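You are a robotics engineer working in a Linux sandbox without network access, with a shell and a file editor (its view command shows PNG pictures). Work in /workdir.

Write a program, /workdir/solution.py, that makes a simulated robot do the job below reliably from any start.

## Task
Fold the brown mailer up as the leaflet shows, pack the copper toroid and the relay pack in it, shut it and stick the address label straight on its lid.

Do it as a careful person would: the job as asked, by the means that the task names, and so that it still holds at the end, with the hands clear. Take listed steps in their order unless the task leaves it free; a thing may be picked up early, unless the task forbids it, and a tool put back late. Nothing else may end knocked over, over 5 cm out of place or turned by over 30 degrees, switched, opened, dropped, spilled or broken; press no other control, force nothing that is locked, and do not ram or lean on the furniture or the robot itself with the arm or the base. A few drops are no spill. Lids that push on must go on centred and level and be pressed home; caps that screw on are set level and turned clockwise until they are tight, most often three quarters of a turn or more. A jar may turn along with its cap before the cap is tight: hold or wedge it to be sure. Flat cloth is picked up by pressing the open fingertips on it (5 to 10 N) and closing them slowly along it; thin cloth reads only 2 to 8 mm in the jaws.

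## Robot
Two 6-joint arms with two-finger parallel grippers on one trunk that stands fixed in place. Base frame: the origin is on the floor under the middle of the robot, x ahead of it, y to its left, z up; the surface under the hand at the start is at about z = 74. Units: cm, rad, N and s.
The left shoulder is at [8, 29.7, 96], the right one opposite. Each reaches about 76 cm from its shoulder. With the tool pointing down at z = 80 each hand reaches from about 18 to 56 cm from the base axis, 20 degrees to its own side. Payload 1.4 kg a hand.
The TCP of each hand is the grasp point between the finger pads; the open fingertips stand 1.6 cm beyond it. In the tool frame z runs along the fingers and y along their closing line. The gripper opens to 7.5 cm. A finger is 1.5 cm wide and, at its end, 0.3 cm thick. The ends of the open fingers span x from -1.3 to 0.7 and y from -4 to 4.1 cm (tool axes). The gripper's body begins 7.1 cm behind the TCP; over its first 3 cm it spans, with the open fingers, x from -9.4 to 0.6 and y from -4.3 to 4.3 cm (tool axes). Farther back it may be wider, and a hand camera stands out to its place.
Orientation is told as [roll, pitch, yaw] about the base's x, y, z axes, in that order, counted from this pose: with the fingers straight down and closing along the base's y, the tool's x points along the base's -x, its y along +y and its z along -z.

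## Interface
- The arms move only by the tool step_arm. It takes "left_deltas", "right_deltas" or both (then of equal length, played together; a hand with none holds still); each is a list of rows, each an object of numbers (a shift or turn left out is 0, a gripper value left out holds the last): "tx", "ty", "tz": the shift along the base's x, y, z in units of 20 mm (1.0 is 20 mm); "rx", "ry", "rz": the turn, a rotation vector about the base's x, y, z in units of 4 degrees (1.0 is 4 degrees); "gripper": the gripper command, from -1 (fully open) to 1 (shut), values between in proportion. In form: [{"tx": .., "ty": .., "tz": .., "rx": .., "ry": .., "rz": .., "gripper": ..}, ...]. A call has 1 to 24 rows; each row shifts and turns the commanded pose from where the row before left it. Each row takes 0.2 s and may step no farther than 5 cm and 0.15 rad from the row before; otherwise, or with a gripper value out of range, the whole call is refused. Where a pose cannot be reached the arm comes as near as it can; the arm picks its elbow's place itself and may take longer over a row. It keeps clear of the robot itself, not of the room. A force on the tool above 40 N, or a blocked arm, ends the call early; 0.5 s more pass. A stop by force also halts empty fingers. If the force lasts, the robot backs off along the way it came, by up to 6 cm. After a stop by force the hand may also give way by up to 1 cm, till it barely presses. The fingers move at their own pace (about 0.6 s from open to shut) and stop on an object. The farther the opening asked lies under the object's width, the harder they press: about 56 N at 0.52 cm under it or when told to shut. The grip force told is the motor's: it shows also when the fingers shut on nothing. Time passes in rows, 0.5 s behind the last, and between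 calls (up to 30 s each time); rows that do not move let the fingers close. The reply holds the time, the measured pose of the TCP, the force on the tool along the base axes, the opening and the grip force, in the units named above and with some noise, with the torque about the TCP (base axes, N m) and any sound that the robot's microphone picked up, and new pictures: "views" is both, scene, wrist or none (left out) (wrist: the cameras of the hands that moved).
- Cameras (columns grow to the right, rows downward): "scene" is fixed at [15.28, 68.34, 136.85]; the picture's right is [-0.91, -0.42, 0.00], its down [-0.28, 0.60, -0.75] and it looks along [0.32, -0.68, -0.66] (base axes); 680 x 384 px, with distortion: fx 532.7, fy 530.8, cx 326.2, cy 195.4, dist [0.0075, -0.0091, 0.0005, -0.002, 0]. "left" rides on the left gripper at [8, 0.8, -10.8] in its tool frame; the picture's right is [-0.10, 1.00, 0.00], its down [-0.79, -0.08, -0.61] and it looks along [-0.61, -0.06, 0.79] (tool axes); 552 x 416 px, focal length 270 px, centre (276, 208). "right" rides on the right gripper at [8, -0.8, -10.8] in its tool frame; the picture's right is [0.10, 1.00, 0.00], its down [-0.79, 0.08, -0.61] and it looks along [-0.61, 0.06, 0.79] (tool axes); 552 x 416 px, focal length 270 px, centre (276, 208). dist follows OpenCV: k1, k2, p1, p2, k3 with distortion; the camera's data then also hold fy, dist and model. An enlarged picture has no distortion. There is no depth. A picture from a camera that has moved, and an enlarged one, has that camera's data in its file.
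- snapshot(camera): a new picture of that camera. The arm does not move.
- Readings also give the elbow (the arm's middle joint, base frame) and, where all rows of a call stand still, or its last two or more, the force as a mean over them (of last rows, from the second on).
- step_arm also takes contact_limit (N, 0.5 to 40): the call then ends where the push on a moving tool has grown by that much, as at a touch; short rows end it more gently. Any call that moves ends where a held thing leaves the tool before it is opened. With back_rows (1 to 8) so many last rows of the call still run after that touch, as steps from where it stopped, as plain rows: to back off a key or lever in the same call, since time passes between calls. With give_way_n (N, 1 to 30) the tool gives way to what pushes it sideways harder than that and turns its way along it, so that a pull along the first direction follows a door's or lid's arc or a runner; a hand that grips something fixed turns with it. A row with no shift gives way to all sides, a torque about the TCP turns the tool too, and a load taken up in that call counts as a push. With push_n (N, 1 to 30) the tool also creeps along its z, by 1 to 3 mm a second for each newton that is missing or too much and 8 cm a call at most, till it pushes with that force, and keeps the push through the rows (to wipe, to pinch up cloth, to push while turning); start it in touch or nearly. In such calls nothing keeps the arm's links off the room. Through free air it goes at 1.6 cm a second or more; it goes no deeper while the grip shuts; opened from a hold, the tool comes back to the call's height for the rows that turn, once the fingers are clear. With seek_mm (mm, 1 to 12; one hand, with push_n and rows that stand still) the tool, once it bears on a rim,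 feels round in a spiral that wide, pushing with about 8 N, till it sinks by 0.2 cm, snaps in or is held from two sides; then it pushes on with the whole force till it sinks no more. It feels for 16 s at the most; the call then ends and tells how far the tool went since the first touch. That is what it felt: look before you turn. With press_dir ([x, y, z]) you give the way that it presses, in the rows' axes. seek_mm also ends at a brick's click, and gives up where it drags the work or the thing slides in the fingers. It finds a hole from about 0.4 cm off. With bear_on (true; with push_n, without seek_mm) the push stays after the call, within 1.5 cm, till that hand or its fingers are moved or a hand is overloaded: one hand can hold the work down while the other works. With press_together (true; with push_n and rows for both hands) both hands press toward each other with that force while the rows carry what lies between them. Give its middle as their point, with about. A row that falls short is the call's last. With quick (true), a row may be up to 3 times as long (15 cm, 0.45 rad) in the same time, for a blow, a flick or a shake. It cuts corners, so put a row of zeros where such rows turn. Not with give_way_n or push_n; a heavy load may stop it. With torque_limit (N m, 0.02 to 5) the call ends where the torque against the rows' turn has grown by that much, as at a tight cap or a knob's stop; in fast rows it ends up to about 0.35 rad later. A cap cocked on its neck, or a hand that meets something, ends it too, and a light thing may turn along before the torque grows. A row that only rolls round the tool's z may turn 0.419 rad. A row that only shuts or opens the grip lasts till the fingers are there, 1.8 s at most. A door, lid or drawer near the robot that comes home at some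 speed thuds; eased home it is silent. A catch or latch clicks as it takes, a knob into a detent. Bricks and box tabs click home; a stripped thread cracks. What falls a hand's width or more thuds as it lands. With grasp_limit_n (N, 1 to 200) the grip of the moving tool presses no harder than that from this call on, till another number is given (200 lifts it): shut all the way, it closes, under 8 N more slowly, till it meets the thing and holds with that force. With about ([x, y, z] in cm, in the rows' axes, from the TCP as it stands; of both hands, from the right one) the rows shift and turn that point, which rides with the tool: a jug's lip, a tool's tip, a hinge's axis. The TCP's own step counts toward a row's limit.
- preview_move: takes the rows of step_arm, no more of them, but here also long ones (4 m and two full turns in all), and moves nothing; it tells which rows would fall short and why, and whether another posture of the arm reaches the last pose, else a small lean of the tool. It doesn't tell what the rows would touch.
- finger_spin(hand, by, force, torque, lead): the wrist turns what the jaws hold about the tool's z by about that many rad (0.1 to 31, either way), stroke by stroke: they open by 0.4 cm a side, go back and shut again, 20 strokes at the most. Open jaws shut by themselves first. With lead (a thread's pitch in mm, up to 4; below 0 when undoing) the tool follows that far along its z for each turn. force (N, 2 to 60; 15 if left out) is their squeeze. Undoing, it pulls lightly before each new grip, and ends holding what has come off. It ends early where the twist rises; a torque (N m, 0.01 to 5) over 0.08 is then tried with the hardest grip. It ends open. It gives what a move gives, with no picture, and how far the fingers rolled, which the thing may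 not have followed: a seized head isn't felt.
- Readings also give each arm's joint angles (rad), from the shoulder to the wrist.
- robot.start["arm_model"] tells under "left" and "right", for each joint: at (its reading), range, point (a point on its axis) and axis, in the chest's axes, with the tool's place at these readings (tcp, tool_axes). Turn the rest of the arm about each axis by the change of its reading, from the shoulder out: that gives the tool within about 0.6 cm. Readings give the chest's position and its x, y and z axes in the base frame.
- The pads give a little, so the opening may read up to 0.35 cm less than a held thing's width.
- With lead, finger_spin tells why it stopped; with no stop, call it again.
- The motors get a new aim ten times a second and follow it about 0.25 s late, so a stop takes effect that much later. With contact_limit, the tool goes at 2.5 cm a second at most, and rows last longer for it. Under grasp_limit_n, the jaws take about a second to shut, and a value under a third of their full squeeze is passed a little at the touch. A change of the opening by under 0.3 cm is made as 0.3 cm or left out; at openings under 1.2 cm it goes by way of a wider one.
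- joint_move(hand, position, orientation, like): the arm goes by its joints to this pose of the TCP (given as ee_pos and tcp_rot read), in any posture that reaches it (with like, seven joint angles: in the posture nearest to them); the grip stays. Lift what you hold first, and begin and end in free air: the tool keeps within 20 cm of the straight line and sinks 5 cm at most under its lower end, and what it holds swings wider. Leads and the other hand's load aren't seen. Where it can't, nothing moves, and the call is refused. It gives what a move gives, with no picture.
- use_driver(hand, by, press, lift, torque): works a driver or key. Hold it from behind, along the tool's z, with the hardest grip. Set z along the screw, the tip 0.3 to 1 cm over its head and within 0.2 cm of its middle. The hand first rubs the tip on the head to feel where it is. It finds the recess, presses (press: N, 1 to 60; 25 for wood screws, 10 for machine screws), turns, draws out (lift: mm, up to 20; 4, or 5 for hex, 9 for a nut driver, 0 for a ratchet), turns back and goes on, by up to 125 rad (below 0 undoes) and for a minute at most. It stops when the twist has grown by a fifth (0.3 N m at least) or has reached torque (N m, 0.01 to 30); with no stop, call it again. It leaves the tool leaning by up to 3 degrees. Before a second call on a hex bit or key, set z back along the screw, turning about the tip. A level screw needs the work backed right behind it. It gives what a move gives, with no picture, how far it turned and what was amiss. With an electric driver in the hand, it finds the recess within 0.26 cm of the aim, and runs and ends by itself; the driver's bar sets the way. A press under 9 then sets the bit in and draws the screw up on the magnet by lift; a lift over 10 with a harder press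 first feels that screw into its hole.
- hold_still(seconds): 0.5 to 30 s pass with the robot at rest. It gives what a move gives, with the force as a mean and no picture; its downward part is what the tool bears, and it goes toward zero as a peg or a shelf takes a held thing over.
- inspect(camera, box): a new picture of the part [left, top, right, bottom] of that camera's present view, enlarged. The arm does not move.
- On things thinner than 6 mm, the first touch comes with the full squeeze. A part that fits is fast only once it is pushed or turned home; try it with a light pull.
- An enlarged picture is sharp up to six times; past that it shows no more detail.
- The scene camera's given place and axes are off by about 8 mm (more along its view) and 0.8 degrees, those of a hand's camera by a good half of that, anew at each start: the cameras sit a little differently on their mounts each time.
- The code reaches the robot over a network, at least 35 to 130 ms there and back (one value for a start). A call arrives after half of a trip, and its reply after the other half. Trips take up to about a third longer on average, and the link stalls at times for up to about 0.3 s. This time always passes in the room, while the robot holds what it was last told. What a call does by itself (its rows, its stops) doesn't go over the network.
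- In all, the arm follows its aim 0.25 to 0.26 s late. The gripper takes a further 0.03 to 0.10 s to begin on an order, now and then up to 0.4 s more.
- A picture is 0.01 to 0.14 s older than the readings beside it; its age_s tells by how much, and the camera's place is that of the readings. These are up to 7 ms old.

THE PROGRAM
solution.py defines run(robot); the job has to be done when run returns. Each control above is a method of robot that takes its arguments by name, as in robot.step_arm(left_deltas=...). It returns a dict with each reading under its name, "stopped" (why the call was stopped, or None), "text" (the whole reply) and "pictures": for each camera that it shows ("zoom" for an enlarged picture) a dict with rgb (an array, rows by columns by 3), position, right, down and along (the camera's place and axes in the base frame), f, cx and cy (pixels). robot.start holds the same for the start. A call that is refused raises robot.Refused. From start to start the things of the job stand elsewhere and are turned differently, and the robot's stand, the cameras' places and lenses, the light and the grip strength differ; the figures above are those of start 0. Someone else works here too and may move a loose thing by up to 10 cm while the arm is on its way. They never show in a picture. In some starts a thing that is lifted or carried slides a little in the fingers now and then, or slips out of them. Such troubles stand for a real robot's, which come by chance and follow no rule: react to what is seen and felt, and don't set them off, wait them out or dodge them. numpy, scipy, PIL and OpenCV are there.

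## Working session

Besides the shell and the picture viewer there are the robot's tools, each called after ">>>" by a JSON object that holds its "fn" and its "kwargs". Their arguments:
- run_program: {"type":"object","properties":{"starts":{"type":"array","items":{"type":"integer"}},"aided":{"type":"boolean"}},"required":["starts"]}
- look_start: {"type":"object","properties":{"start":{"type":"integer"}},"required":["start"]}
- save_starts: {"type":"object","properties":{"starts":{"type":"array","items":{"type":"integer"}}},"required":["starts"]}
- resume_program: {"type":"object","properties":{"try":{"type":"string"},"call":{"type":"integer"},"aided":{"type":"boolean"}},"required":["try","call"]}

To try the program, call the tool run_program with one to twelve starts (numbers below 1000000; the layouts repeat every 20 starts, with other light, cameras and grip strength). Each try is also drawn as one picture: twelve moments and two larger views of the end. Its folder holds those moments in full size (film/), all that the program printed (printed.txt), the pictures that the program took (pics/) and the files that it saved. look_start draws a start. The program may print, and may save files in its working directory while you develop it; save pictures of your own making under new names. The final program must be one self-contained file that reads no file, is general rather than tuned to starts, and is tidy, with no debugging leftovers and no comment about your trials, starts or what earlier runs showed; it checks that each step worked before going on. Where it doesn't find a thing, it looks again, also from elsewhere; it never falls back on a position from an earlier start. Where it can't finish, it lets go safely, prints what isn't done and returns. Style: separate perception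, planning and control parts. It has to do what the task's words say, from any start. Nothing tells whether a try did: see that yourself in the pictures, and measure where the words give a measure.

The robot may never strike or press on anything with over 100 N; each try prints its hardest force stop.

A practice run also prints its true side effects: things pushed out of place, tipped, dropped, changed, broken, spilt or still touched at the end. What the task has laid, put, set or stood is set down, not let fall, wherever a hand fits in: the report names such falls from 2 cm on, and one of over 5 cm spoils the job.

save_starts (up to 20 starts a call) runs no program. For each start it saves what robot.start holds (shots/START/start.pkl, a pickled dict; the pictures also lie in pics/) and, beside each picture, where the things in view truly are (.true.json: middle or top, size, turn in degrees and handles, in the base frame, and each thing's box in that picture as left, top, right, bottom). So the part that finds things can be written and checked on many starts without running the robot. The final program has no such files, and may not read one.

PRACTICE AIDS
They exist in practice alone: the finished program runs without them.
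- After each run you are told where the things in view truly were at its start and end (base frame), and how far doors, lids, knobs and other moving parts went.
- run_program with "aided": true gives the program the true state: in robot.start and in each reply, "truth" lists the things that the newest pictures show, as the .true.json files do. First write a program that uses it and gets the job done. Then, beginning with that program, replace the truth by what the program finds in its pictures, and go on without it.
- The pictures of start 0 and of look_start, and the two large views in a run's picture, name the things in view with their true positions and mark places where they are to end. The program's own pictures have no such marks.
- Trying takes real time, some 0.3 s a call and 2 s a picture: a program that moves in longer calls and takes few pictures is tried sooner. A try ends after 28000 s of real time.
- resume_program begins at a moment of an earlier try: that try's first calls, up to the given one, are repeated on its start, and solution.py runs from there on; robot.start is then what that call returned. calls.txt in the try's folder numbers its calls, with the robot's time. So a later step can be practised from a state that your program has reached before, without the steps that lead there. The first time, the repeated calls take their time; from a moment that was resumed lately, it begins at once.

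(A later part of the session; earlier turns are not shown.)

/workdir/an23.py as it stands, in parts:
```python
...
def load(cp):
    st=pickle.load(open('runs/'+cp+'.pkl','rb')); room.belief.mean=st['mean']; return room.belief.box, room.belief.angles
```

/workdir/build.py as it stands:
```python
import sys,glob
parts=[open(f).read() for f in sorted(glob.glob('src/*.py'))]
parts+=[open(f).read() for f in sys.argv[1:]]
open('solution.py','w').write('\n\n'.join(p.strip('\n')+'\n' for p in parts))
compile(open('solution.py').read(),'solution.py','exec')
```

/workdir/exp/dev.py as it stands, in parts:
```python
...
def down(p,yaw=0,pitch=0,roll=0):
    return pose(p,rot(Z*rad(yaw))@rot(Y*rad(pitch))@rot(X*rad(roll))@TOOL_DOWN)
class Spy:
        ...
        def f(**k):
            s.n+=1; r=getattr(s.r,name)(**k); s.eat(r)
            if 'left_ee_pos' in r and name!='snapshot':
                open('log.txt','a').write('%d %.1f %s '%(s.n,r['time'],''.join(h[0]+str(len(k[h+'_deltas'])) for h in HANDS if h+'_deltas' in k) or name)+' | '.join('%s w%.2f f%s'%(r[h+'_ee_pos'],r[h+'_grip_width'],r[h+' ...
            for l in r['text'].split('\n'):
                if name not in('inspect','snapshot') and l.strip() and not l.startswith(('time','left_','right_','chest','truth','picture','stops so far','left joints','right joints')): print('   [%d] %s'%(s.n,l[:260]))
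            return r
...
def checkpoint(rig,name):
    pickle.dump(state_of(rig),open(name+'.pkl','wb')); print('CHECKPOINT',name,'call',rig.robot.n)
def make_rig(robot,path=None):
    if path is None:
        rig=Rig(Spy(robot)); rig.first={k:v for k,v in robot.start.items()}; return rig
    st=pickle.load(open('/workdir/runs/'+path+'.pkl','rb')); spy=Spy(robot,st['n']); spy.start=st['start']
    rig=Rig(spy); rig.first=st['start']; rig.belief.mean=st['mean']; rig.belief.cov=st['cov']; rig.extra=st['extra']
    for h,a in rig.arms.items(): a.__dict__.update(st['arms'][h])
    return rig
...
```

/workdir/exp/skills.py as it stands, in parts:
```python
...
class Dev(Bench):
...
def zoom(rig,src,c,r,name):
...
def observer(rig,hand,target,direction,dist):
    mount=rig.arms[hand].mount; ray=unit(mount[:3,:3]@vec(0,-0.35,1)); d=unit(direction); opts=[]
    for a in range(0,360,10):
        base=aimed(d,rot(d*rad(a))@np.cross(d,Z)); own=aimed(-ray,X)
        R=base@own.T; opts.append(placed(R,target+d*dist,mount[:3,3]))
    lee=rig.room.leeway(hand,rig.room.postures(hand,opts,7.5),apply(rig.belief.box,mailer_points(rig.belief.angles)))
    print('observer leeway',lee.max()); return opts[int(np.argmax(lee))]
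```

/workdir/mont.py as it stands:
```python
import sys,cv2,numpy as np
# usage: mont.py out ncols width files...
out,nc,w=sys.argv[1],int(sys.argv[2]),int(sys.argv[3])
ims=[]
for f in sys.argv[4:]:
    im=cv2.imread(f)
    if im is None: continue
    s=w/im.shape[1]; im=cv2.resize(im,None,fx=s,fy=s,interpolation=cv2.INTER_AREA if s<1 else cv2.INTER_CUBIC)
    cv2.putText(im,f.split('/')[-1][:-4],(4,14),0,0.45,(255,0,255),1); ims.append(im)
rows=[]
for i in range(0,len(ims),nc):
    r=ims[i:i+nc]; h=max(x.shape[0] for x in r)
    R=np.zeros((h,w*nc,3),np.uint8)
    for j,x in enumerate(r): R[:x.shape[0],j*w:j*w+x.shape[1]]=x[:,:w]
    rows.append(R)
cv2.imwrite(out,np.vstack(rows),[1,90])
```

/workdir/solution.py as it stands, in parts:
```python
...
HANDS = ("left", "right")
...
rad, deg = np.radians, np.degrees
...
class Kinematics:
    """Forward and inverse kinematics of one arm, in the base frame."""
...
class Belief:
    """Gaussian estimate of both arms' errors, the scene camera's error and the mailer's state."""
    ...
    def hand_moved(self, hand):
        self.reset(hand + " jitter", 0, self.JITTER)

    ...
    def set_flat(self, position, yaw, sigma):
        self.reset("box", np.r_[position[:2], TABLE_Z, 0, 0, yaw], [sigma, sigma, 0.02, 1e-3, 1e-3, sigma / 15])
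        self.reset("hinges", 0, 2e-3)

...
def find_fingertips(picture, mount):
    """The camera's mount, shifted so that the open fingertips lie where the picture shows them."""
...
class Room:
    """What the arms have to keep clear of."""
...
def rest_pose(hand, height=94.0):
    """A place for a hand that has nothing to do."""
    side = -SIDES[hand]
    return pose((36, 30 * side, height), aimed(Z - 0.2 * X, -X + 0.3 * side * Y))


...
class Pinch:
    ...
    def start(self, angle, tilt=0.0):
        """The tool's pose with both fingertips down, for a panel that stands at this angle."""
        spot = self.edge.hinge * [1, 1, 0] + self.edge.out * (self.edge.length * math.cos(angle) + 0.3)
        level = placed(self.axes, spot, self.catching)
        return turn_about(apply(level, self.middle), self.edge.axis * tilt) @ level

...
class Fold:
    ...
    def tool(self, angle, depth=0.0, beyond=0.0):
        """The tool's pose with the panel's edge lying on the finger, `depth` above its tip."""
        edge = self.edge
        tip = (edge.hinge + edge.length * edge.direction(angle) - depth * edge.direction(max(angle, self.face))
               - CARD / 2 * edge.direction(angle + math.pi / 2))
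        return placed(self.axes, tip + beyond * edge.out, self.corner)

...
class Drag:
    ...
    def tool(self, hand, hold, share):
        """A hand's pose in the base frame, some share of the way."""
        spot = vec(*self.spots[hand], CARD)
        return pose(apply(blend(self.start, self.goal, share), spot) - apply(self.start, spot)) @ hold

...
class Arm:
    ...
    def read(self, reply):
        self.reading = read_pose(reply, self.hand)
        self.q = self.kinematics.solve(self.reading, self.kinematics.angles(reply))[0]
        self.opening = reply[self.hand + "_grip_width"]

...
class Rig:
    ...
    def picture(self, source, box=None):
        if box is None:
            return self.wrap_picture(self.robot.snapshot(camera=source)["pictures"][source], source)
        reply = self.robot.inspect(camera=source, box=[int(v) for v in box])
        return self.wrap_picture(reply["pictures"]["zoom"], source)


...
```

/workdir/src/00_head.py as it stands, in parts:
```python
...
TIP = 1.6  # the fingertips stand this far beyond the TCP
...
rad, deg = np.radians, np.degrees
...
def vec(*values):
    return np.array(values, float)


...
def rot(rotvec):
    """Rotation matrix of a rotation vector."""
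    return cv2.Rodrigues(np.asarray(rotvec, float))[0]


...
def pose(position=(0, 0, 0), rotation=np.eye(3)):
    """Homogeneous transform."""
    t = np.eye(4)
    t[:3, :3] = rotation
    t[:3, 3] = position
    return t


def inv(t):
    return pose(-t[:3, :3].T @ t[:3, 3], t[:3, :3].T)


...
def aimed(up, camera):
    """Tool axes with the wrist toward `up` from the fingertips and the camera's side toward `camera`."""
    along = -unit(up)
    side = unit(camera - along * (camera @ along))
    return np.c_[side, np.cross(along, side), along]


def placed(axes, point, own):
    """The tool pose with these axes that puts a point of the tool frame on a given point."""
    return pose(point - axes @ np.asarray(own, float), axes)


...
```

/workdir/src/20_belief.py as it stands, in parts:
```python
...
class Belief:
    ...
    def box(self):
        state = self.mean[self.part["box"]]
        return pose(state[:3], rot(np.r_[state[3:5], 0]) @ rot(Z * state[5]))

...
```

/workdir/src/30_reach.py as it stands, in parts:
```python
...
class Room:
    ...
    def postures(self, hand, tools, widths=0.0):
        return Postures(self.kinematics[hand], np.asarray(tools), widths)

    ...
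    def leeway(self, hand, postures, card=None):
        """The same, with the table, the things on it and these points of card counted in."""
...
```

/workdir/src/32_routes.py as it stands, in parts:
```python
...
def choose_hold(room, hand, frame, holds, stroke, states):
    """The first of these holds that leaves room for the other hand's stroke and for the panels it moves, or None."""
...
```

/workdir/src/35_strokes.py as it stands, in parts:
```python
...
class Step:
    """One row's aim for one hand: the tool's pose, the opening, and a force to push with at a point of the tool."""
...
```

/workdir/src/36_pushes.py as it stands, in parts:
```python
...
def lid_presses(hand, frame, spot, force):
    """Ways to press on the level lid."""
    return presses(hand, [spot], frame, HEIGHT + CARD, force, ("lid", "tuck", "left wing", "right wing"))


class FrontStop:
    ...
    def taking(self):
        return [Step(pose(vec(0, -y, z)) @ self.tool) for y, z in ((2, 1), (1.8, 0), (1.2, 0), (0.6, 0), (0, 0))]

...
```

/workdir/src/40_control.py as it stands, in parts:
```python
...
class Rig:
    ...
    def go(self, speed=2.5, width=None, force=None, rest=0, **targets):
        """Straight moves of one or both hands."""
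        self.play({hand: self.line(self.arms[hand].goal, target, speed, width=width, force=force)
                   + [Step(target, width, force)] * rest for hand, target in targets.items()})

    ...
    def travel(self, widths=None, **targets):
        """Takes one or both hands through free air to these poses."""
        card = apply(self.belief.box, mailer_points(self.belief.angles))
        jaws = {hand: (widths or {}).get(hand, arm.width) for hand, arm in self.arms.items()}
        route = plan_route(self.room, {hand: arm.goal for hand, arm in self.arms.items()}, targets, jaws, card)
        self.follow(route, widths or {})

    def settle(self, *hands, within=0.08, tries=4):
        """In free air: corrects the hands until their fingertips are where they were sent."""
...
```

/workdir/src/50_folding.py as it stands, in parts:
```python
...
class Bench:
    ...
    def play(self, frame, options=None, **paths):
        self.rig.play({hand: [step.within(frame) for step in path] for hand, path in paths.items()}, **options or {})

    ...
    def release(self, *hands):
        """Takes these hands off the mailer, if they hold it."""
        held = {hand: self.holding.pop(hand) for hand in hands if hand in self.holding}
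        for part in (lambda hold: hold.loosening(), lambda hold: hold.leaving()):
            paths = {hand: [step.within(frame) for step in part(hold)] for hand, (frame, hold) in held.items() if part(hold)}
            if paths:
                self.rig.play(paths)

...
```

View /workdir/v/a.jpg

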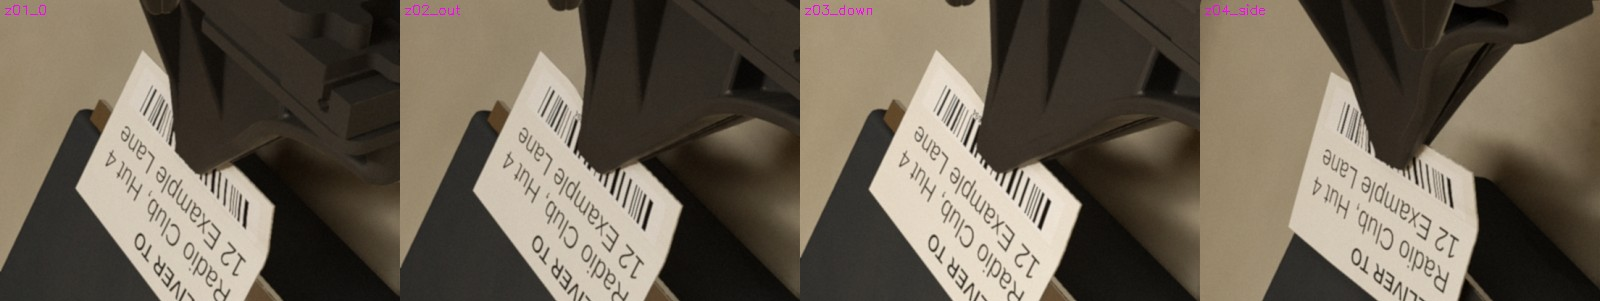

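```bash
cd /workdir && cat > exp/e63.py <<'E'
def run(robot):
    rig=make_rig(robot,'112_start14/gripped'); b=Dev(rig)
    c=vec(57.9,-29,81.6); F=pose(c,rot(Z*rad(-109)))
    at=lambda v,z=0,p=25,u=0,yaw=0:F@placed(rot(Z*rad(yaw))@aimed(vec(0,-math.cos(rad(p)),math.sin(rad(p))),X),vec(u,v,z),(0,0,TIP))
    def rep(tag):
        tip=b.tip('right',np.eye(4))
        zoom(rig,'left',tip,7,tag); t=rig.robot.fresh.get('address label'); f=rig.robot.fresh.get('label feeder',{})
        print(tag,b.tip('right',F),rig.arms['right'].opening,rig.reply['right_wrist_force'],rig.reply['right_moment'],t and (t['centre'],t['yaw'],t['tilt'],t['foot_top_z']),f.get('centre'),f.get('yaw'))
        return np.linalg.norm(np.array(t['centre'])[:2]-c[:2])>.6
    for u in (.6,1.2,1.8,2.4,3.2,4):
        rig.go(speed=.4,right=at(-1.7,0.2,25,u),rest=2)
        if rep('u%.1f'%u): break
    else:
      for y in (0,5,10,15,20,25):
        rig.go(speed=.5,right=at(-1.7,0.2,25,0,y),rest=2)
        if rep('y%d'%y): break
    rig.go(speed=.5,right=at(-3,3,25,2),rest=2); rep('away')
    rig.go(speed=1,right=at(-7,5,25,2),rest=2); rep('away')
    checkpoint(rig,'peeled')
E
python3 build.py exp/dev.py exp/skills.py exp/e63.py
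```

```text
(no output)
```

>>> {"fn": "resume_program", "kwargs": {"try": "112_start14", "call": 428, "aided": true}}

```text
start 14: the program ran to its end; ended at 774 s after 10 calls; force stops 0; side effects: order label is still touched; picture: runs/114_start14/film.png
truly, at the start (base frame, cm): brown mailer middle [38.2, 2.4, 74.1], turned -85.0 degrees; copper toroid middle [48.5, 26.3, 74.8], turned 20.0 degrees; brown mailer inside top [38.6, 2.4, 74.3], turned -85.0 degrees; relay pack middle [32.5, 27.2, 74.8], turned -124.0 degrees; address label middle [57.9, -29.0, 81.6], turned -109.0 degrees; brown mailer left wall top middle [36.9, 17.1, 74.1], turned to -0.0 degrees (shut 90.0, open 0.0); brown mailer left inner wall middle [36.7, 20.1, 74.1], turned to -0.0 degrees (shut 90.0, open 0.0); brown mailer left outer wall middle [37.2, 14.0, 74.1], turned to -0.0 degrees (shut 90.0, open 0.0); brown mailer right front ear middle [32.0, -8.7, 74.1], turned to -0.0 degrees (shut 90.0, open 0.0); brown mailer left front ear middle [30.2, 12.1, 74.1], turned to -0.0 degrees (shut 90.0, open 0.0); brown mailer front wall middle [31.0, 1.7, 74.1], turned to 0.0 degrees (shut 90.0, open 0.0); brown mailer left back ear middle [44.5, 13.4, 74.1], turned to 0.0 degrees (shut 90.0, open 0.0); brown mailer right outer wall middle [39.3, -9.2, 74.1], turned to -0.0 degrees (shut 90.0, open 0.0); brown mailer right wall top middle [39.5, -12.4, 74.1], turned to -0.0 degrees (shut 90.0, open 0.0); brown mailer right inner wall middle [39.8, -15.4, 74.1], turned to -0.0 degrees (shut 90.0, open 0.0); brown mailer left lid wing middle [51.8, 13.3, 74.1], turned to 0.0 degrees (shut 90.0, open 0.0)
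truly, at the end (base frame, cm): copper toroid middle [48.5, 26.3, 74.8], turned 20.0 degrees; relay pack middle [32.5, 27.2, 74.8], turned -124.0 degrees; address label middle [52.2, -29.3, 86.7], turned -112.0 degrees; label feeder middle [63.3, -30.9, 77.7], turned -109.0 degrees; brown mailer right wall top middle [37.9, -11.9, 79.8], turned to 80.7 degrees (shut 90.0, open 0.0); brown mailer right outer wall middle [37.9, -12.2, 77.0], turned to 89.6 degrees (shut 90.0, open 0.0); brown mailer right inner wall middle [38.0, -11.5, 77.1], turned to 98.4 degrees (shut 90.0, open 0.0); brown mailer back wall middle [43.5, -4.0, 77.0], turned to 91.4 degrees (shut 90.0, open 0.0); leaflet middle [76.5, 9.4, 87.3], turned -102.0 degrees; brown mailer lid middle [39.1, -3.4, 79.5], turned to 91.5 degrees (shut 90.0, open 0.0); brown mailer left wall top middle [40.2, 5.0, 79.8], turned to 82.1 degrees (shut 90.0, open 0.0); brown mailer left outer wall middle [40.2, 5.4, 77.0], turned to 89.5 degrees (shut 90.0, open 0.0); brown mailer front wall middle [34.5, -2.8, 76.9], turned to 89.1 degrees (shut 90.0, open 0.0)
truly, parts that move: brown mailer left wall top turns from 90 (shut) to 0 (open) degrees: -0 at the start, -0 to 82.1 on the way, 82.1 at the end; brown mailer left inner wall turns from 90 (shut) to 0 (open) degrees: -0 at the start, -0 to -0 on the way, -0 at the end; brown mailer left outer wall turns from 90 (shut) to 0 (open) degrees: -0 at the start, -0 to 89.5 on the way, 89.5 at the end; brown mailer right front ear turns from 90 (shut) to 0 (open) degrees: -0 at the start, -0 to -0 on the way, -0 at the end; brown mailer left front ear turns from 90 (shut) to 0 (open) degrees: -0 at the start, -0 to -0 on the way, -0 at the end; brown mailer front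 wall turns from 90 (shut) to 0 (open) degrees: 0 at the start, 0 to 89.1 on the way, 89.1 at the end; brown mailer left back ear turns from 90 (shut) to 0 (open) degrees: 0 at the start, 0 to 0 on the way, 0 at the end; brown mailer right outer wall turns from 90 (shut) to 0 (open) degrees: -0 at the start, -0 to 89.6 on the way, 89.6 at the end
u0.6 [-0.01 -1.67  0.19] 0.03 [6.5, 3.6, -5.3] [-0.17, 0.08, -0.5] ([57.9, -29.1, 81.9], -109.0, 0, [81.5, 82.3]) [63.3, -30.9, 77.7] -109.0
u1.2 [ 0.04 -1.64  0.22] 0.03 [7.0, 4.6, -6.1] [-0.19, 0.03, -0.44] ([57.9, -29.1, 81.9], -109.0, 0, [81.5, 82.3]) [63.3, -30.9, 77.7] -109.0
u1.8 [ 0.84 -1.56  0.14] 0.03 [5.3, 3.1, -5.7] [0.09, 0.07, 0.07] ([57.7, -29.9, 81.8], -110.0, 5, [81.3, 82.3]) [63.3, -30.9, 77.7] -109.0
away [ 2.13 -2.93  2.93] 0.03 [5.8, 0.7, -5.7] [0.01, -0.07, 0.1] ([56.0, -30.9, 84.7], -113.0, 5, [84.2, 85.1]) [63.3, -30.9, 77.7] -109.0
away [ 1.84 -7.03  4.94] 0.03 [4.5, 0.2, -4.4] [0.02, -0.05, 0.12] ([52.2, -29.3, 86.7], -112.0, 6, [86.2, 87.1]) [63.3, -30.9, 77.7] -109.0
CHECKPOINT peeled call 438
```

```bash
cd /workdir && d=$(ls -d runs/* | tail -1); python3 mont.py v/a.jpg 4 400 $d/z*.png
```

```text
(no output)
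```

View /workdir/v/a.jpg

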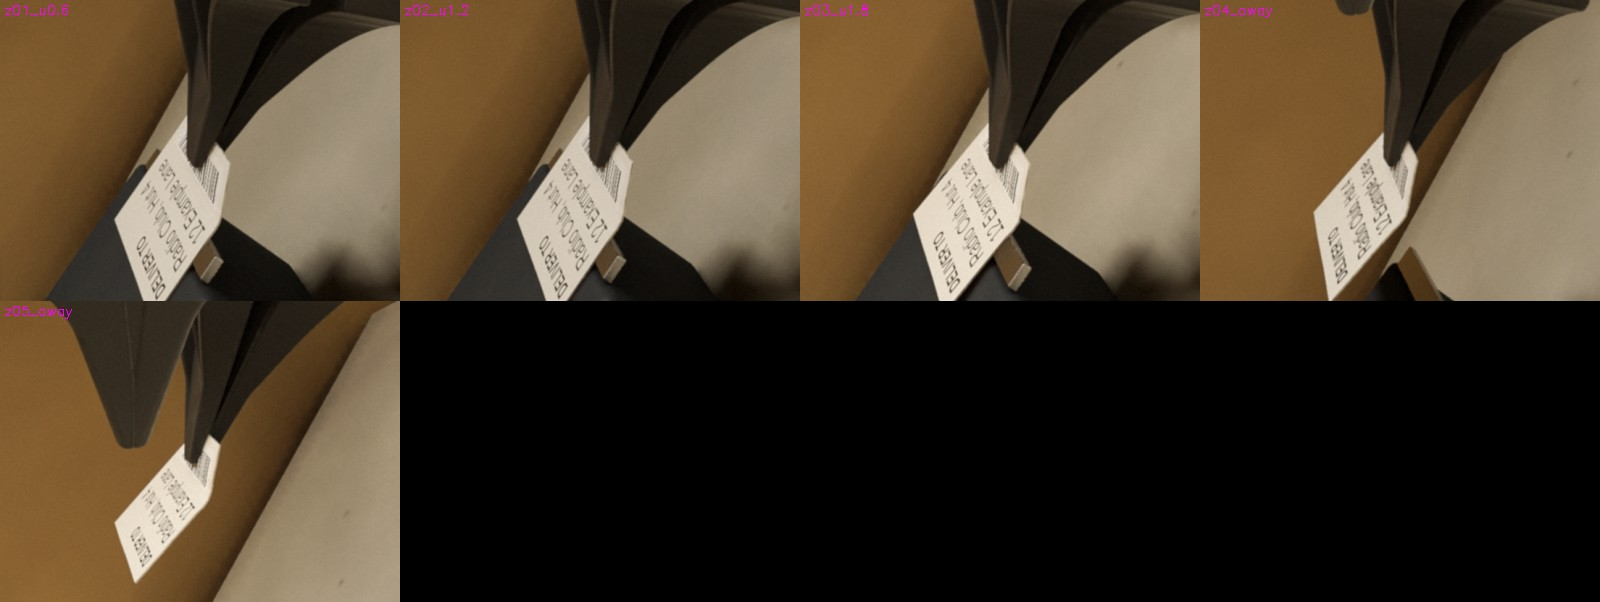

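```bash
cd /workdir && cat > exp/e64.py <<'E'
def run(robot):
    rig=make_rig(robot,'114_start14/peeled'); b=Dev(rig)
    F=rig.belief.box@pose((1.5,0,5.75))
    at=lambda v,z=0,p=28,u=0,yaw=3:F@placed(rot(Z*rad(yaw))@aimed(vec(0,-math.cos(rad(p)),math.sin(rad(p))),X),vec(u,v,z),(0,0,TIP))
    def rep(tag):
        tip=b.tip('right',np.eye(4))
        zoom(rig,'left',F[:3,3]+Z,7,tag); t=rig.robot.fresh.get('address label'); f=rig.robot.fresh.get('lid',{})
        print(tag,b.tip('right',F),rig.arms['right'].opening,rig.reply['right_wrist_force'],t and (t['centre'],t['yaw'],t['tilt'],t['foot_top_z']),f.get('centre'),f.get('now'))
    print(rig.room.leeway('right',rig.room.postures('right',[at(-1.7,0),at(-1.7,3),at(-5,2)])))
    rig.travel(left=observer(rig,'left',F[:3,3],vec(.35,1,.6),30),right=at(-1.7,4))
    rig.settle('right'); rep('over')
    for z in (1.5,.8,.4,0.1,-.3):
        rig.go(speed=.3,right=at(-1.7,z),rest=2); rep('z%.1f'%z)
    checkpoint(rig,'laid')
    rig.play({'right':[Step(at(-1.7,.2),.5),Step(at(-1.6,.4),1)]+[Step(at(-1.5,.5),1)]*3}); rep('open')
    for v in (-2.2,-3,-5):
        rig.go(speed=.3,right=at(v,.5+(-1.7-v)*.4),rest=1); rep('back')
    checkpoint(rig,'left')
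E
python3 build.py exp/dev.py exp/skills.py exp/e64.py
```

```text
(no output)
```

>>> {"fn": "resume_program", "kwargs": {"try": "114_start14", "call": 438, "aided": true}}

```text
start 14: the program ran to its end; ended at 799 s after 24 calls; force stops 0; side effects: order label is still touched; picture: runs/115_start14/film.png
truly, at the start (base frame, cm): brown mailer middle [38.2, 2.4, 74.1], turned -85.0 degrees; copper toroid middle [48.5, 26.3, 74.8], turned 20.0 degrees; brown mailer inside top [38.6, 2.4, 74.3], turned -85.0 degrees; relay pack middle [32.5, 27.2, 74.8], turned -124.0 degrees; address label middle [57.9, -29.0, 81.6], turned -109.0 degrees; brown mailer left wall top middle [36.9, 17.1, 74.1], turned to -0.0 degrees (shut 90.0, open 0.0); brown mailer left inner wall middle [36.7, 20.1, 74.1], turned to -0.0 degrees (shut 90.0, open 0.0); brown mailer left outer wall middle [37.2, 14.0, 74.1], turned to -0.0 degrees (shut 90.0, open 0.0); brown mailer right front ear middle [32.0, -8.7, 74.1], turned to -0.0 degrees (shut 90.0, open 0.0); brown mailer left front ear middle [30.2, 12.1, 74.1], turned to -0.0 degrees (shut 90.0, open 0.0); brown mailer front wall middle [31.0, 1.7, 74.1], turned to 0.0 degrees (shut 90.0, open 0.0); brown mailer left back ear middle [44.5, 13.4, 74.1], turned to 0.0 degrees (shut 90.0, open 0.0); brown mailer right outer wall middle [39.3, -9.2, 74.1], turned to -0.0 degrees (shut 90.0, open 0.0); brown mailer right wall top middle [39.5, -12.4, 74.1], turned to -0.0 degrees (shut 90.0, open 0.0); brown mailer right inner wall middle [39.8, -15.4, 74.1], turned to -0.0 degrees (shut 90.0, open 0.0); brown mailer left lid wing middle [51.8, 13.3, 74.1], turned to 0.0 degrees (shut 90.0, open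 0.0)
truly, at the end (base frame, cm): brown mailer middle [35.0, -3.3, 74.7], turned -110.0 degrees; copper toroid middle [48.5, 26.3, 74.8], turned 20.0 degrees; relay pack middle [32.5, 27.2, 74.8], turned -124.0 degrees; address label middle [34.9, -4.5, 81.0], turned -110.0 degrees; brown mailer lid middle [35.5, -3.4, 80.1], turned to 91.5 degrees (shut 90.0, open 0.0); brown mailer front wall middle [30.9, -1.8, 77.9], turned to 89.2 degrees (shut 90.0, open 0.0); brown mailer right wall top middle [32.6, -11.4, 80.4], turned to 80.7 degrees (shut 90.0, open 0.0); brown mailer right lid wing middle [32.8, -10.7, 78.1], turned to 88.9 degrees (shut 90.0, open 0.0); brown mailer back wall middle [39.4, -4.9, 77.0], turned to 91.1 degrees (shut 90.0, open 0.0); brown mailer right inner wall middle [32.5, -11.0, 77.7], turned to 98.5 degrees (shut 90.0, open 0.0); brown mailer right front ear middle [29.9, -10.4, 77.7], turned to 89.4 degrees (shut 90.0, open 0.0); brown mailer right outer wall middle [32.2, -11.6, 77.6], turned to 89.6 degrees (shut 90.0, open 0.0); brown mailer left wall top middle [38.4, 4.6, 80.2], turned to 82.1 degrees (shut 90.0, open 0.0); brown mailer left inner wall middle [38.0, 4.3, 77.6], turned to 97.1 degrees (shut 90.0, open 0.0); brown mailer left outer wall middle [38.3, 5.0, 77.4], turned to 89.5 degrees (shut 90.0, open 0.0); leaflet middle [76.5, 9.4, 87.3], turned -102.0 degrees
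truly, parts that move: brown mailer left wall top turns from 90 (shut) to 0 (open) degrees: -0 at the start, -0 to 82.1 on the way, 82.1 at the end; brown mailer left inner wall turns from 90 (shut) to 0 (open) degrees: -0 at the start, -0 to 97.1 on the way, 97.1 at the end; brown mailer left outer wall turns from 90 (shut) to 0 (open) degrees: -0 at the start, -0 to 89.5 on the way, 89.5 at the end; brown mailer right front ear turns from 90 (shut) to 0 (open) degrees: -0 at the start, -0 to 89.4 on the way, 89.4 at the end; brown mailer left front ear turns from 90 (shut) to 0 (open) degrees: -0 at the start, -0 to -0 on the way, -0 at the end; brown mailer front wall turns from 90 (shut) to 0 (open) degrees: 0 at the start, 0 to 89.2 on the way, 89.2 at the end; brown mailer left back ear turns from 90 (shut) to 0 (open) degrees: 0 at the start, 0 to 0 on the way, 0 at the end; brown mailer right outer wall turns from 90 (shut) to 0 (open) degrees: -0 at the start, -0 to 89.6 on the way, 89.6 at the end
[1.34 3.04 0.34]
observer leeway 4.883545429562384
over [-0.01 -1.88  3.94] 0.03 [0.8, 4.1, -4.0] ([38.6, -4.5, 83.9], -98.0, 3, [83.4, 84.4]) [39.1, -3.4, 79.5] 91.5
z1.5 [-0.15 -1.71  1.46] 0.03 [-1.5, 0.6, 3.8] ([38.8, -4.4, 81.4], -98.0, 3, [80.9, 81.9]) [39.1, -3.4, 79.5] 91.5
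z0.8 [-0.04 -1.72  0.67] 0.03 [-1.9, -2.5, 3.5] ([38.7, -4.4, 80.6], -98.0, 3, [80.1, 81.1]) [39.1, -3.4, 79.5] 91.5
z0.4 [-0.23 -1.71  0.29] 0.03 [-2.5, -5.0, 3.1] ([38.8, -4.3, 80.2], -98.0, 3, [79.7, 80.7]) [39.2, -3.2, 79.7] 91.5
z0.1 [-0.53 -1.66  0.17] 0.03 [-1.3, -6.2, 4.7] ([38.9, -4.0, 80.1], -98.0, 3, [79.6, 80.6]) [39.3, -2.9, 79.6] 91.5
z-0.3 [-0.63 -1.58  0.1 ] 0.03 [-1.2, -3.9, 5.1] ([39.0, -4.0, 80.0], -99.0, 3, [79.5, 80.5]) [39.4, -2.8, 79.5] 91.5
CHECKPOINT laid call 454
open [-0.54 -1.55  0.54] 0.99 [0.3, 1.3, -4.6] ([38.8, -3.9, 80.1], -98.0, 3, [79.5, 80.6]) [39.2, -2.8, 79.5] 91.5
back [ 0.1  -2.03  0.54] 0.99 [4.0, 2.7, -5.0] ([38.3, -4.5, 80.1], -99.0, 3, [79.6, 80.6]) [38.7, -3.4, 79.5] 91.5
back [ 0.2  -3.09  0.66] 0.99 [2.6, 2.7, -4.5] ([37.1, -4.5, 80.2], -101.0, 3, [79.6, 80.9]) [37.5, -3.4, 79.5] 91.5
back [ 0.17 -5.12  1.37] 0.99 [1.5, -2.3, -5.2] ([34.9, -4.5, 81.0], -110.0, 3, [80.1, 81.9]) [35.5, -3.4, 80.1] 91.5
CHECKPOINT left call 462
```

```bash
cd /workdir && d=$(ls -d runs/* | tail -1); python3 mont.py v/a.jpg 4 400 $d/z*.png
```

```text
(no output)
```

View /workdir/v/a.jpg

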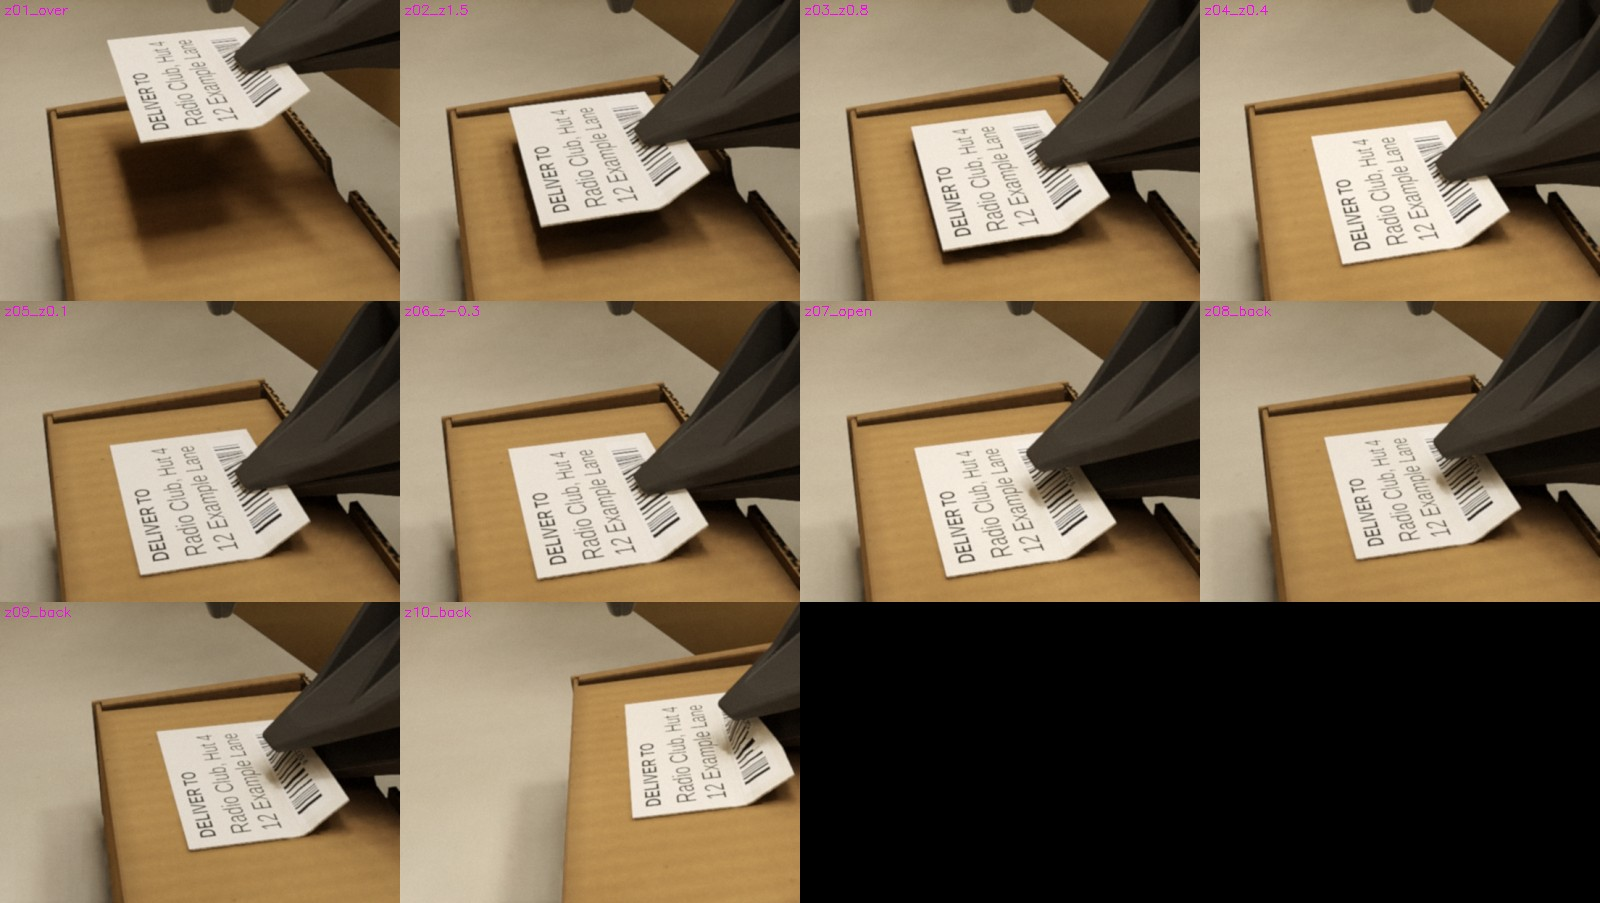

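```bash
cd /workdir && cat > exp/e64.py <<'E'
def run(robot):
    rig=make_rig(robot,'115_start14/laid'); b=Dev(rig)
    B=rig.belief.box; F=B@pose((1.5,0,5.75))
    at=lambda v,z=0,p=28,u=-.5,yaw=3:F@placed(rot(Z*rad(yaw))@aimed(vec(0,-math.cos(rad(p)),math.sin(rad(p))),X),vec(u,v,z),(0,0,TIP))
    def rep(tag,cam='left'):
        zoom(rig,cam,F[:3,3],7,tag); t=rig.robot.fresh.get('address label'); f=rig.robot.fresh.get('lid',{})
        print(tag,b.tip('right',F),rig.arms['right'].opening,rig.reply['right_wrist_force'],t and (t['centre'],t['yaw'],t['tilt'],t['foot_top_z']),f.get('centre'),f.get('now'))
    rig.go(speed=.3,right=at(-1.6,.2))
    hold=choose_hold(rig.room,'left',B,lid_presses('left',B,(-0.8,1.3),14),[Step(inv(B)@at(-1.7,0),1),Step(inv(B)@at(-5,2),1)],[rig.belief.angles])
    print(hold.tool)
    rig.travel({'left':0},left=B@hold.approach); rig.settle('left'); b.play(B,left=hold.taking()); b.holding['left']=(B,hold); rep('held')
    rig.play({'right':[Step(at(-1.6,.3),.5),Step(at(-1.5,.5),1)]+[Step(at(-1.5,.6),1)]*3}); rep('open')
    for v in (-2.2,-3,-4,-5.5):
        rig.go(speed=.3,right=at(v,.6+(-1.7-v)*.3),rest=1); rep('back')
    checkpoint(rig,'left')
    rig.go(right=at(-7,5)); b.release('left'); rig.travel(left=observer(rig,'left',F[:3,3],vec(.1,1,.4),28)); rep('free')
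E
python3 build.py exp/dev.py exp/skills.py exp/e64.py
```

```text
(no output)
```

>>> {"fn": "resume_program", "kwargs": {"try": "115_start14", "call": 454, "aided": true}}

```text
start 14: the program ran to its end; ended at 815 s after 22 calls; force stops 0; side effects: none; picture: runs/116_start14/film.png
truly, at the start (base frame, cm): brown mailer middle [38.2, 2.4, 74.1], turned -85.0 degrees; copper toroid middle [48.5, 26.3, 74.8], turned 20.0 degrees; brown mailer inside top [38.6, 2.4, 74.3], turned -85.0 degrees; relay pack middle [32.5, 27.2, 74.8], turned -124.0 degrees; address label middle [57.9, -29.0, 81.6], turned -109.0 degrees; brown mailer left wall top middle [36.9, 17.1, 74.1], turned to -0.0 degrees (shut 90.0, open 0.0); brown mailer left inner wall middle [36.7, 20.1, 74.1], turned to -0.0 degrees (shut 90.0, open 0.0); brown mailer left outer wall middle [37.2, 14.0, 74.1], turned to -0.0 degrees (shut 90.0, open 0.0); brown mailer right front ear middle [32.0, -8.7, 74.1], turned to -0.0 degrees (shut 90.0, open 0.0); brown mailer left front ear middle [30.2, 12.1, 74.1], turned to -0.0 degrees (shut 90.0, open 0.0); brown mailer front wall middle [31.0, 1.7, 74.1], turned to 0.0 degrees (shut 90.0, open 0.0); brown mailer left back ear middle [44.5, 13.4, 74.1], turned to 0.0 degrees (shut 90.0, open 0.0); brown mailer right outer wall middle [39.3, -9.2, 74.1], turned to -0.0 degrees (shut 90.0, open 0.0); brown mailer right wall top middle [39.5, -12.4, 74.1], turned to -0.0 degrees (shut 90.0, open 0.0); brown mailer right inner wall middle [39.8, -15.4, 74.1], turned to -0.0 degrees (shut 90.0, open 0.0); brown mailer left lid wing middle [51.8, 13.3, 74.1], turned to 0.0 degrees (shut 90.0, open 0.0)
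truly, at the end (base frame, cm): brown mailer middle [39.3, -2.7, 74.1], turned -99.0 degrees; copper toroid middle [48.5, 26.3, 74.8], turned 20.0 degrees; relay pack middle [32.5, 27.2, 74.8], turned -124.0 degrees; address label middle [38.9, -3.8, 79.7], turned -99.0 degrees; brown mailer left wall top middle [40.6, 5.7, 79.8], turned to 82.1 degrees (shut 90.0, open 0.0); brown mailer front wall middle [34.7, -2.0, 76.9], turned to 89.1 degrees (shut 90.0, open 0.0); brown mailer tuck flap middle [35.0, -2.1, 76.9], turned to 88.0 degrees (shut 90.0, open 0.0); brown mailer lid middle [39.3, -2.7, 79.5], turned to 91.5 degrees (shut 90.0, open 0.0); brown mailer left inner wall middle [40.5, 5.3, 77.1], turned to 97.1 degrees (shut 90.0, open 0.0); brown mailer left outer wall middle [40.6, 6.0, 77.0], turned to 89.5 degrees (shut 90.0, open 0.0); brown mailer right wall top middle [38.0, -11.1, 79.8], turned to 80.6 degrees (shut 90.0, open 0.0); brown mailer right front ear middle [35.4, -10.7, 76.8], turned to 89.4 degrees (shut 90.0, open 0.0); brown mailer right lid wing middle [38.3, -10.4, 77.5], turned to 88.9 degrees (shut 90.0, open 0.0); brown mailer right inner wall middle [38.1, -10.8, 77.1], turned to 98.5 degrees (shut 90.0, open 0.0); brown mailer right outer wall middle [38.0, -11.5, 77.0], turned to 89.6 degrees (shut 90.0, open 0.0); brown mailer back wall middle [43.7, -3.4, 77.0], turned to 91.4 degrees (shut 90.0, open 0.0)
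truly, parts that move: brown mailer left wall top turns from 90 (shut) to 0 (open) degrees: -0 at the start, -0 to 82.1 on the way, 82.1 at the end; brown mailer left inner wall turns from 90 (shut) to 0 (open) degrees: -0 at the start, -0 to 97.1 on the way, 97.1 at the end; brown mailer left outer wall turns from 90 (shut) to 0 (open) degrees: -0 at the start, -0 to 89.5 on the way, 89.5 at the end; brown mailer right front ear turns from 90 (shut) to 0 (open) degrees: -0 at the start, -0 to 89.4 on the way, 89.4 at the end; brown mailer left front ear turns from 90 (shut) to 0 (open) degrees: -0 at the start, -0 to -0 on the way, -0 at the end; brown mailer front wall turns from 90 (shut) to 0 (open) degrees: 0 at the start, 0 to 89.2 on the way, 89.1 at the end; brown mailer left back ear turns from 90 (shut) to 0 (open) degrees: 0 at the start, 0 to 0 on the way, 0 at the end; brown mailer right outer wall turns from 90 (shut) to 0 (open) degrees: -0 at the start, -0 to 89.6 on the way, 89.6 at the end
[[-0.89 -0.13  0.44 -0.93]
 [-0.23  0.96 -0.18  1.45]
 [-0.4  -0.26 -0.88  7.49]
 [ 0.    0.    0.    1.  ]]
held [-0.71 -1.62  0.13] 0.03 [1.3, -1.0, -6.2] ([38.9, -3.8, 80.0], -99.0, 3, [79.6, 80.5]) [39.3, -2.7, 79.5] 91.5
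open [-0.89 -1.49  0.63] 0.99 [-0.3, 1.9, -5.9] ([38.9, -3.8, 80.1], -99.0, 3, [79.5, 80.6]) [39.3, -2.7, 79.5] 91.5
back [-0.36 -2.18  0.56] 0.99 [3.6, 3.4, -4.6] ([38.9, -3.8, 79.9], -99.0, 3, [79.5, 80.2]) [39.3, -2.7, 79.5] 91.5
back [-0.37 -3.03  0.78] 0.99 [3.1, 3.2, -4.1] ([38.9, -3.8, 79.7], -99.0, 3, [79.5, 79.9]) [39.3, -2.7, 79.5] 91.5
back [-0.38 -4.02  1.06] 0.99 [2.7, 2.1, -5.2] ([38.9, -3.8, 79.7], -99.0, 3, [79.5, 79.9]) [39.3, -2.7, 79.5] 91.5
back [-0.78 -5.43  1.67] 0.99 [2.3, -1.3, -4.8] ([38.9, -3.8, 79.7], -99.0, 3, [79.5, 79.9]) [39.3, -2.7, 79.5] 91.5
CHECKPOINT left call 472
observer leeway 7.720084959408944
free [-0.73 -6.98  5.25] 0.99 [1.3, -1.4, -4.6] ([38.9, -3.8, 79.7], -99.0, 3, [79.5, 79.9]) [39.3, -2.7, 79.5] 91.5
```

```bash
cd /workdir && d=$(ls -d runs/* | tail -1); python3 mont.py v/a.jpg 4 400 $d/z*.png
```

```text
(no output)
```

View /workdir/v/a.jpg

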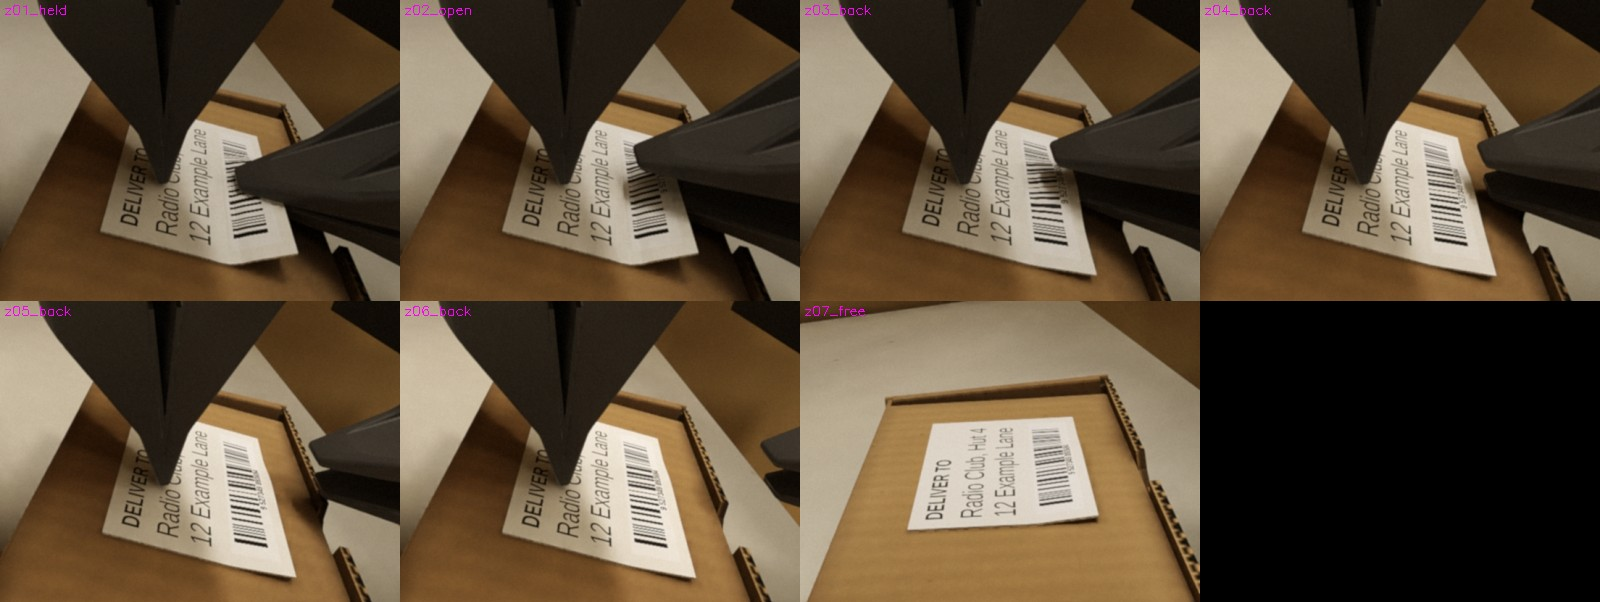

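```bash
cd /workdir
cat >> exp/skills.py <<'E'
def dump(rig,pics,name,truth=None):
    pickle.dump(dict(pics=[{k:v for k,v in p.__dict__.items() if k not in('smooth','warmth')} for p in pics],mean=rig.belief.mean,cov=rig.belief.cov,truth=truth or rig.robot.truth),open(name+'.pkl','wb'))
E
cat > exp/e65.py <<'E'
def run(robot):
    rig=make_rig(robot); rig.belief.set_flat(vec(35,0),rad(-90),10); pics=[]
    def pic(src,box=None):
        p=rig.picture(src,box); p.arms={h:(a.reading,a.opening) for h,a in rig.arms.items()}; return p
    for yl,yr in ((40,-8),(8,-40)):
        rig.travel(left=down([26,yl,105],(yl-22)*.5),right=down([26,yr,105],(yr+22)*.5))
        for h in HANDS:
            rig.belief.hand_moved(h); pics.append(pic(h)); z=pic(h,[166,135,386,235]); mt=find_fingertips(z,rig.arms[h].nominal_mount)
            print(h,None if mt is None else (mt@inv(rig.arms[h].nominal_mount))[:3,3]); pics[-1].found=mt
    rig.travel(left=rest_pose('left',100),right=rest_pose('right',100))
    pics+= [pic('left'),pic('right'),pic('scene')]
    dump(rig,pics,'survey')
E
python3 build.py exp/dev.py exp/skills.py exp/e65.py; cat > an21.py <<'E'
exec(open('solution.py').read())
st=pickle.load(open('shots/14/start.pkl','rb')); room=Room({h:Kinematics(st,h) for h in HANDS},Belief())
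for yl in (40,8): P=room.postures('left',[down([26,yl,105],(yl-22)*.5)]); print(deg(P.q),room.leeway('left',P))
E
python3 an21.py
```

```text
[[-23.69   0.56  88.03  91.41  90.   -14.69]] [-0.68]
[[42.75 15.71 70.55 93.74 90.   35.75]] [-1.15]
```

```bash
cd /workdir && cat > an21.py <<'E'
exec(open('solution.py').read())
st=pickle.load(open('shots/14/start.pkl','rb')); room=Room({h:Kinematics(st,h) for h in HANDS},Belief())
for z in (98,101,104):
 for x in (20,23,26):
  print(z,x,[(pitch,room.leeway('left',room.postures('left',[down([x,yl,z],(yl-22)*.5,pitch) for yl in (40,8)]))) for pitch in (0,-6)])
E
python3 an21.py
```

```text
98 20 [(0, array([0.5, 2.5])), (-6, array([-0.23,  3.21]))]
98 23 [(0, array([2.36, 2.41])), (-6, array([1.44, 3.24]))]
98 26 [(0, array([2.53, 2.22])), (-6, array([3.46, 3.19]))]
101 20 [(0, array([0.5 , 1.13])), (-6, array([-0.23,  1.84]))]
101 23 [(0, array([1.08, 1.03])), (-6, array([1.44, 1.87]))]
101 26 [(0, array([1.17, 0.83])), (-6, array([2.1 , 1.81]))]
104 20 [(0, array([-0.46, -0.27])), (-6, array([-0.23,  0.45]))]
104 23 [(0, array([-0.28, -0.4 ])), (-6, array([0.55, 0.46]))]
104 26 [(0, array([-0.21, -0.63])), (-6, array([0.74, 0.37]))]
```

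```bash
cd /workdir && sed -i 's/\[26,yl,105\]/[23,yl,101]/; s/\[26,yr,105\]/[23,yr,101]/' exp/e65.py && python3 build.py exp/dev.py exp/skills.py exp/e65.py
```

```text
(no output)
```

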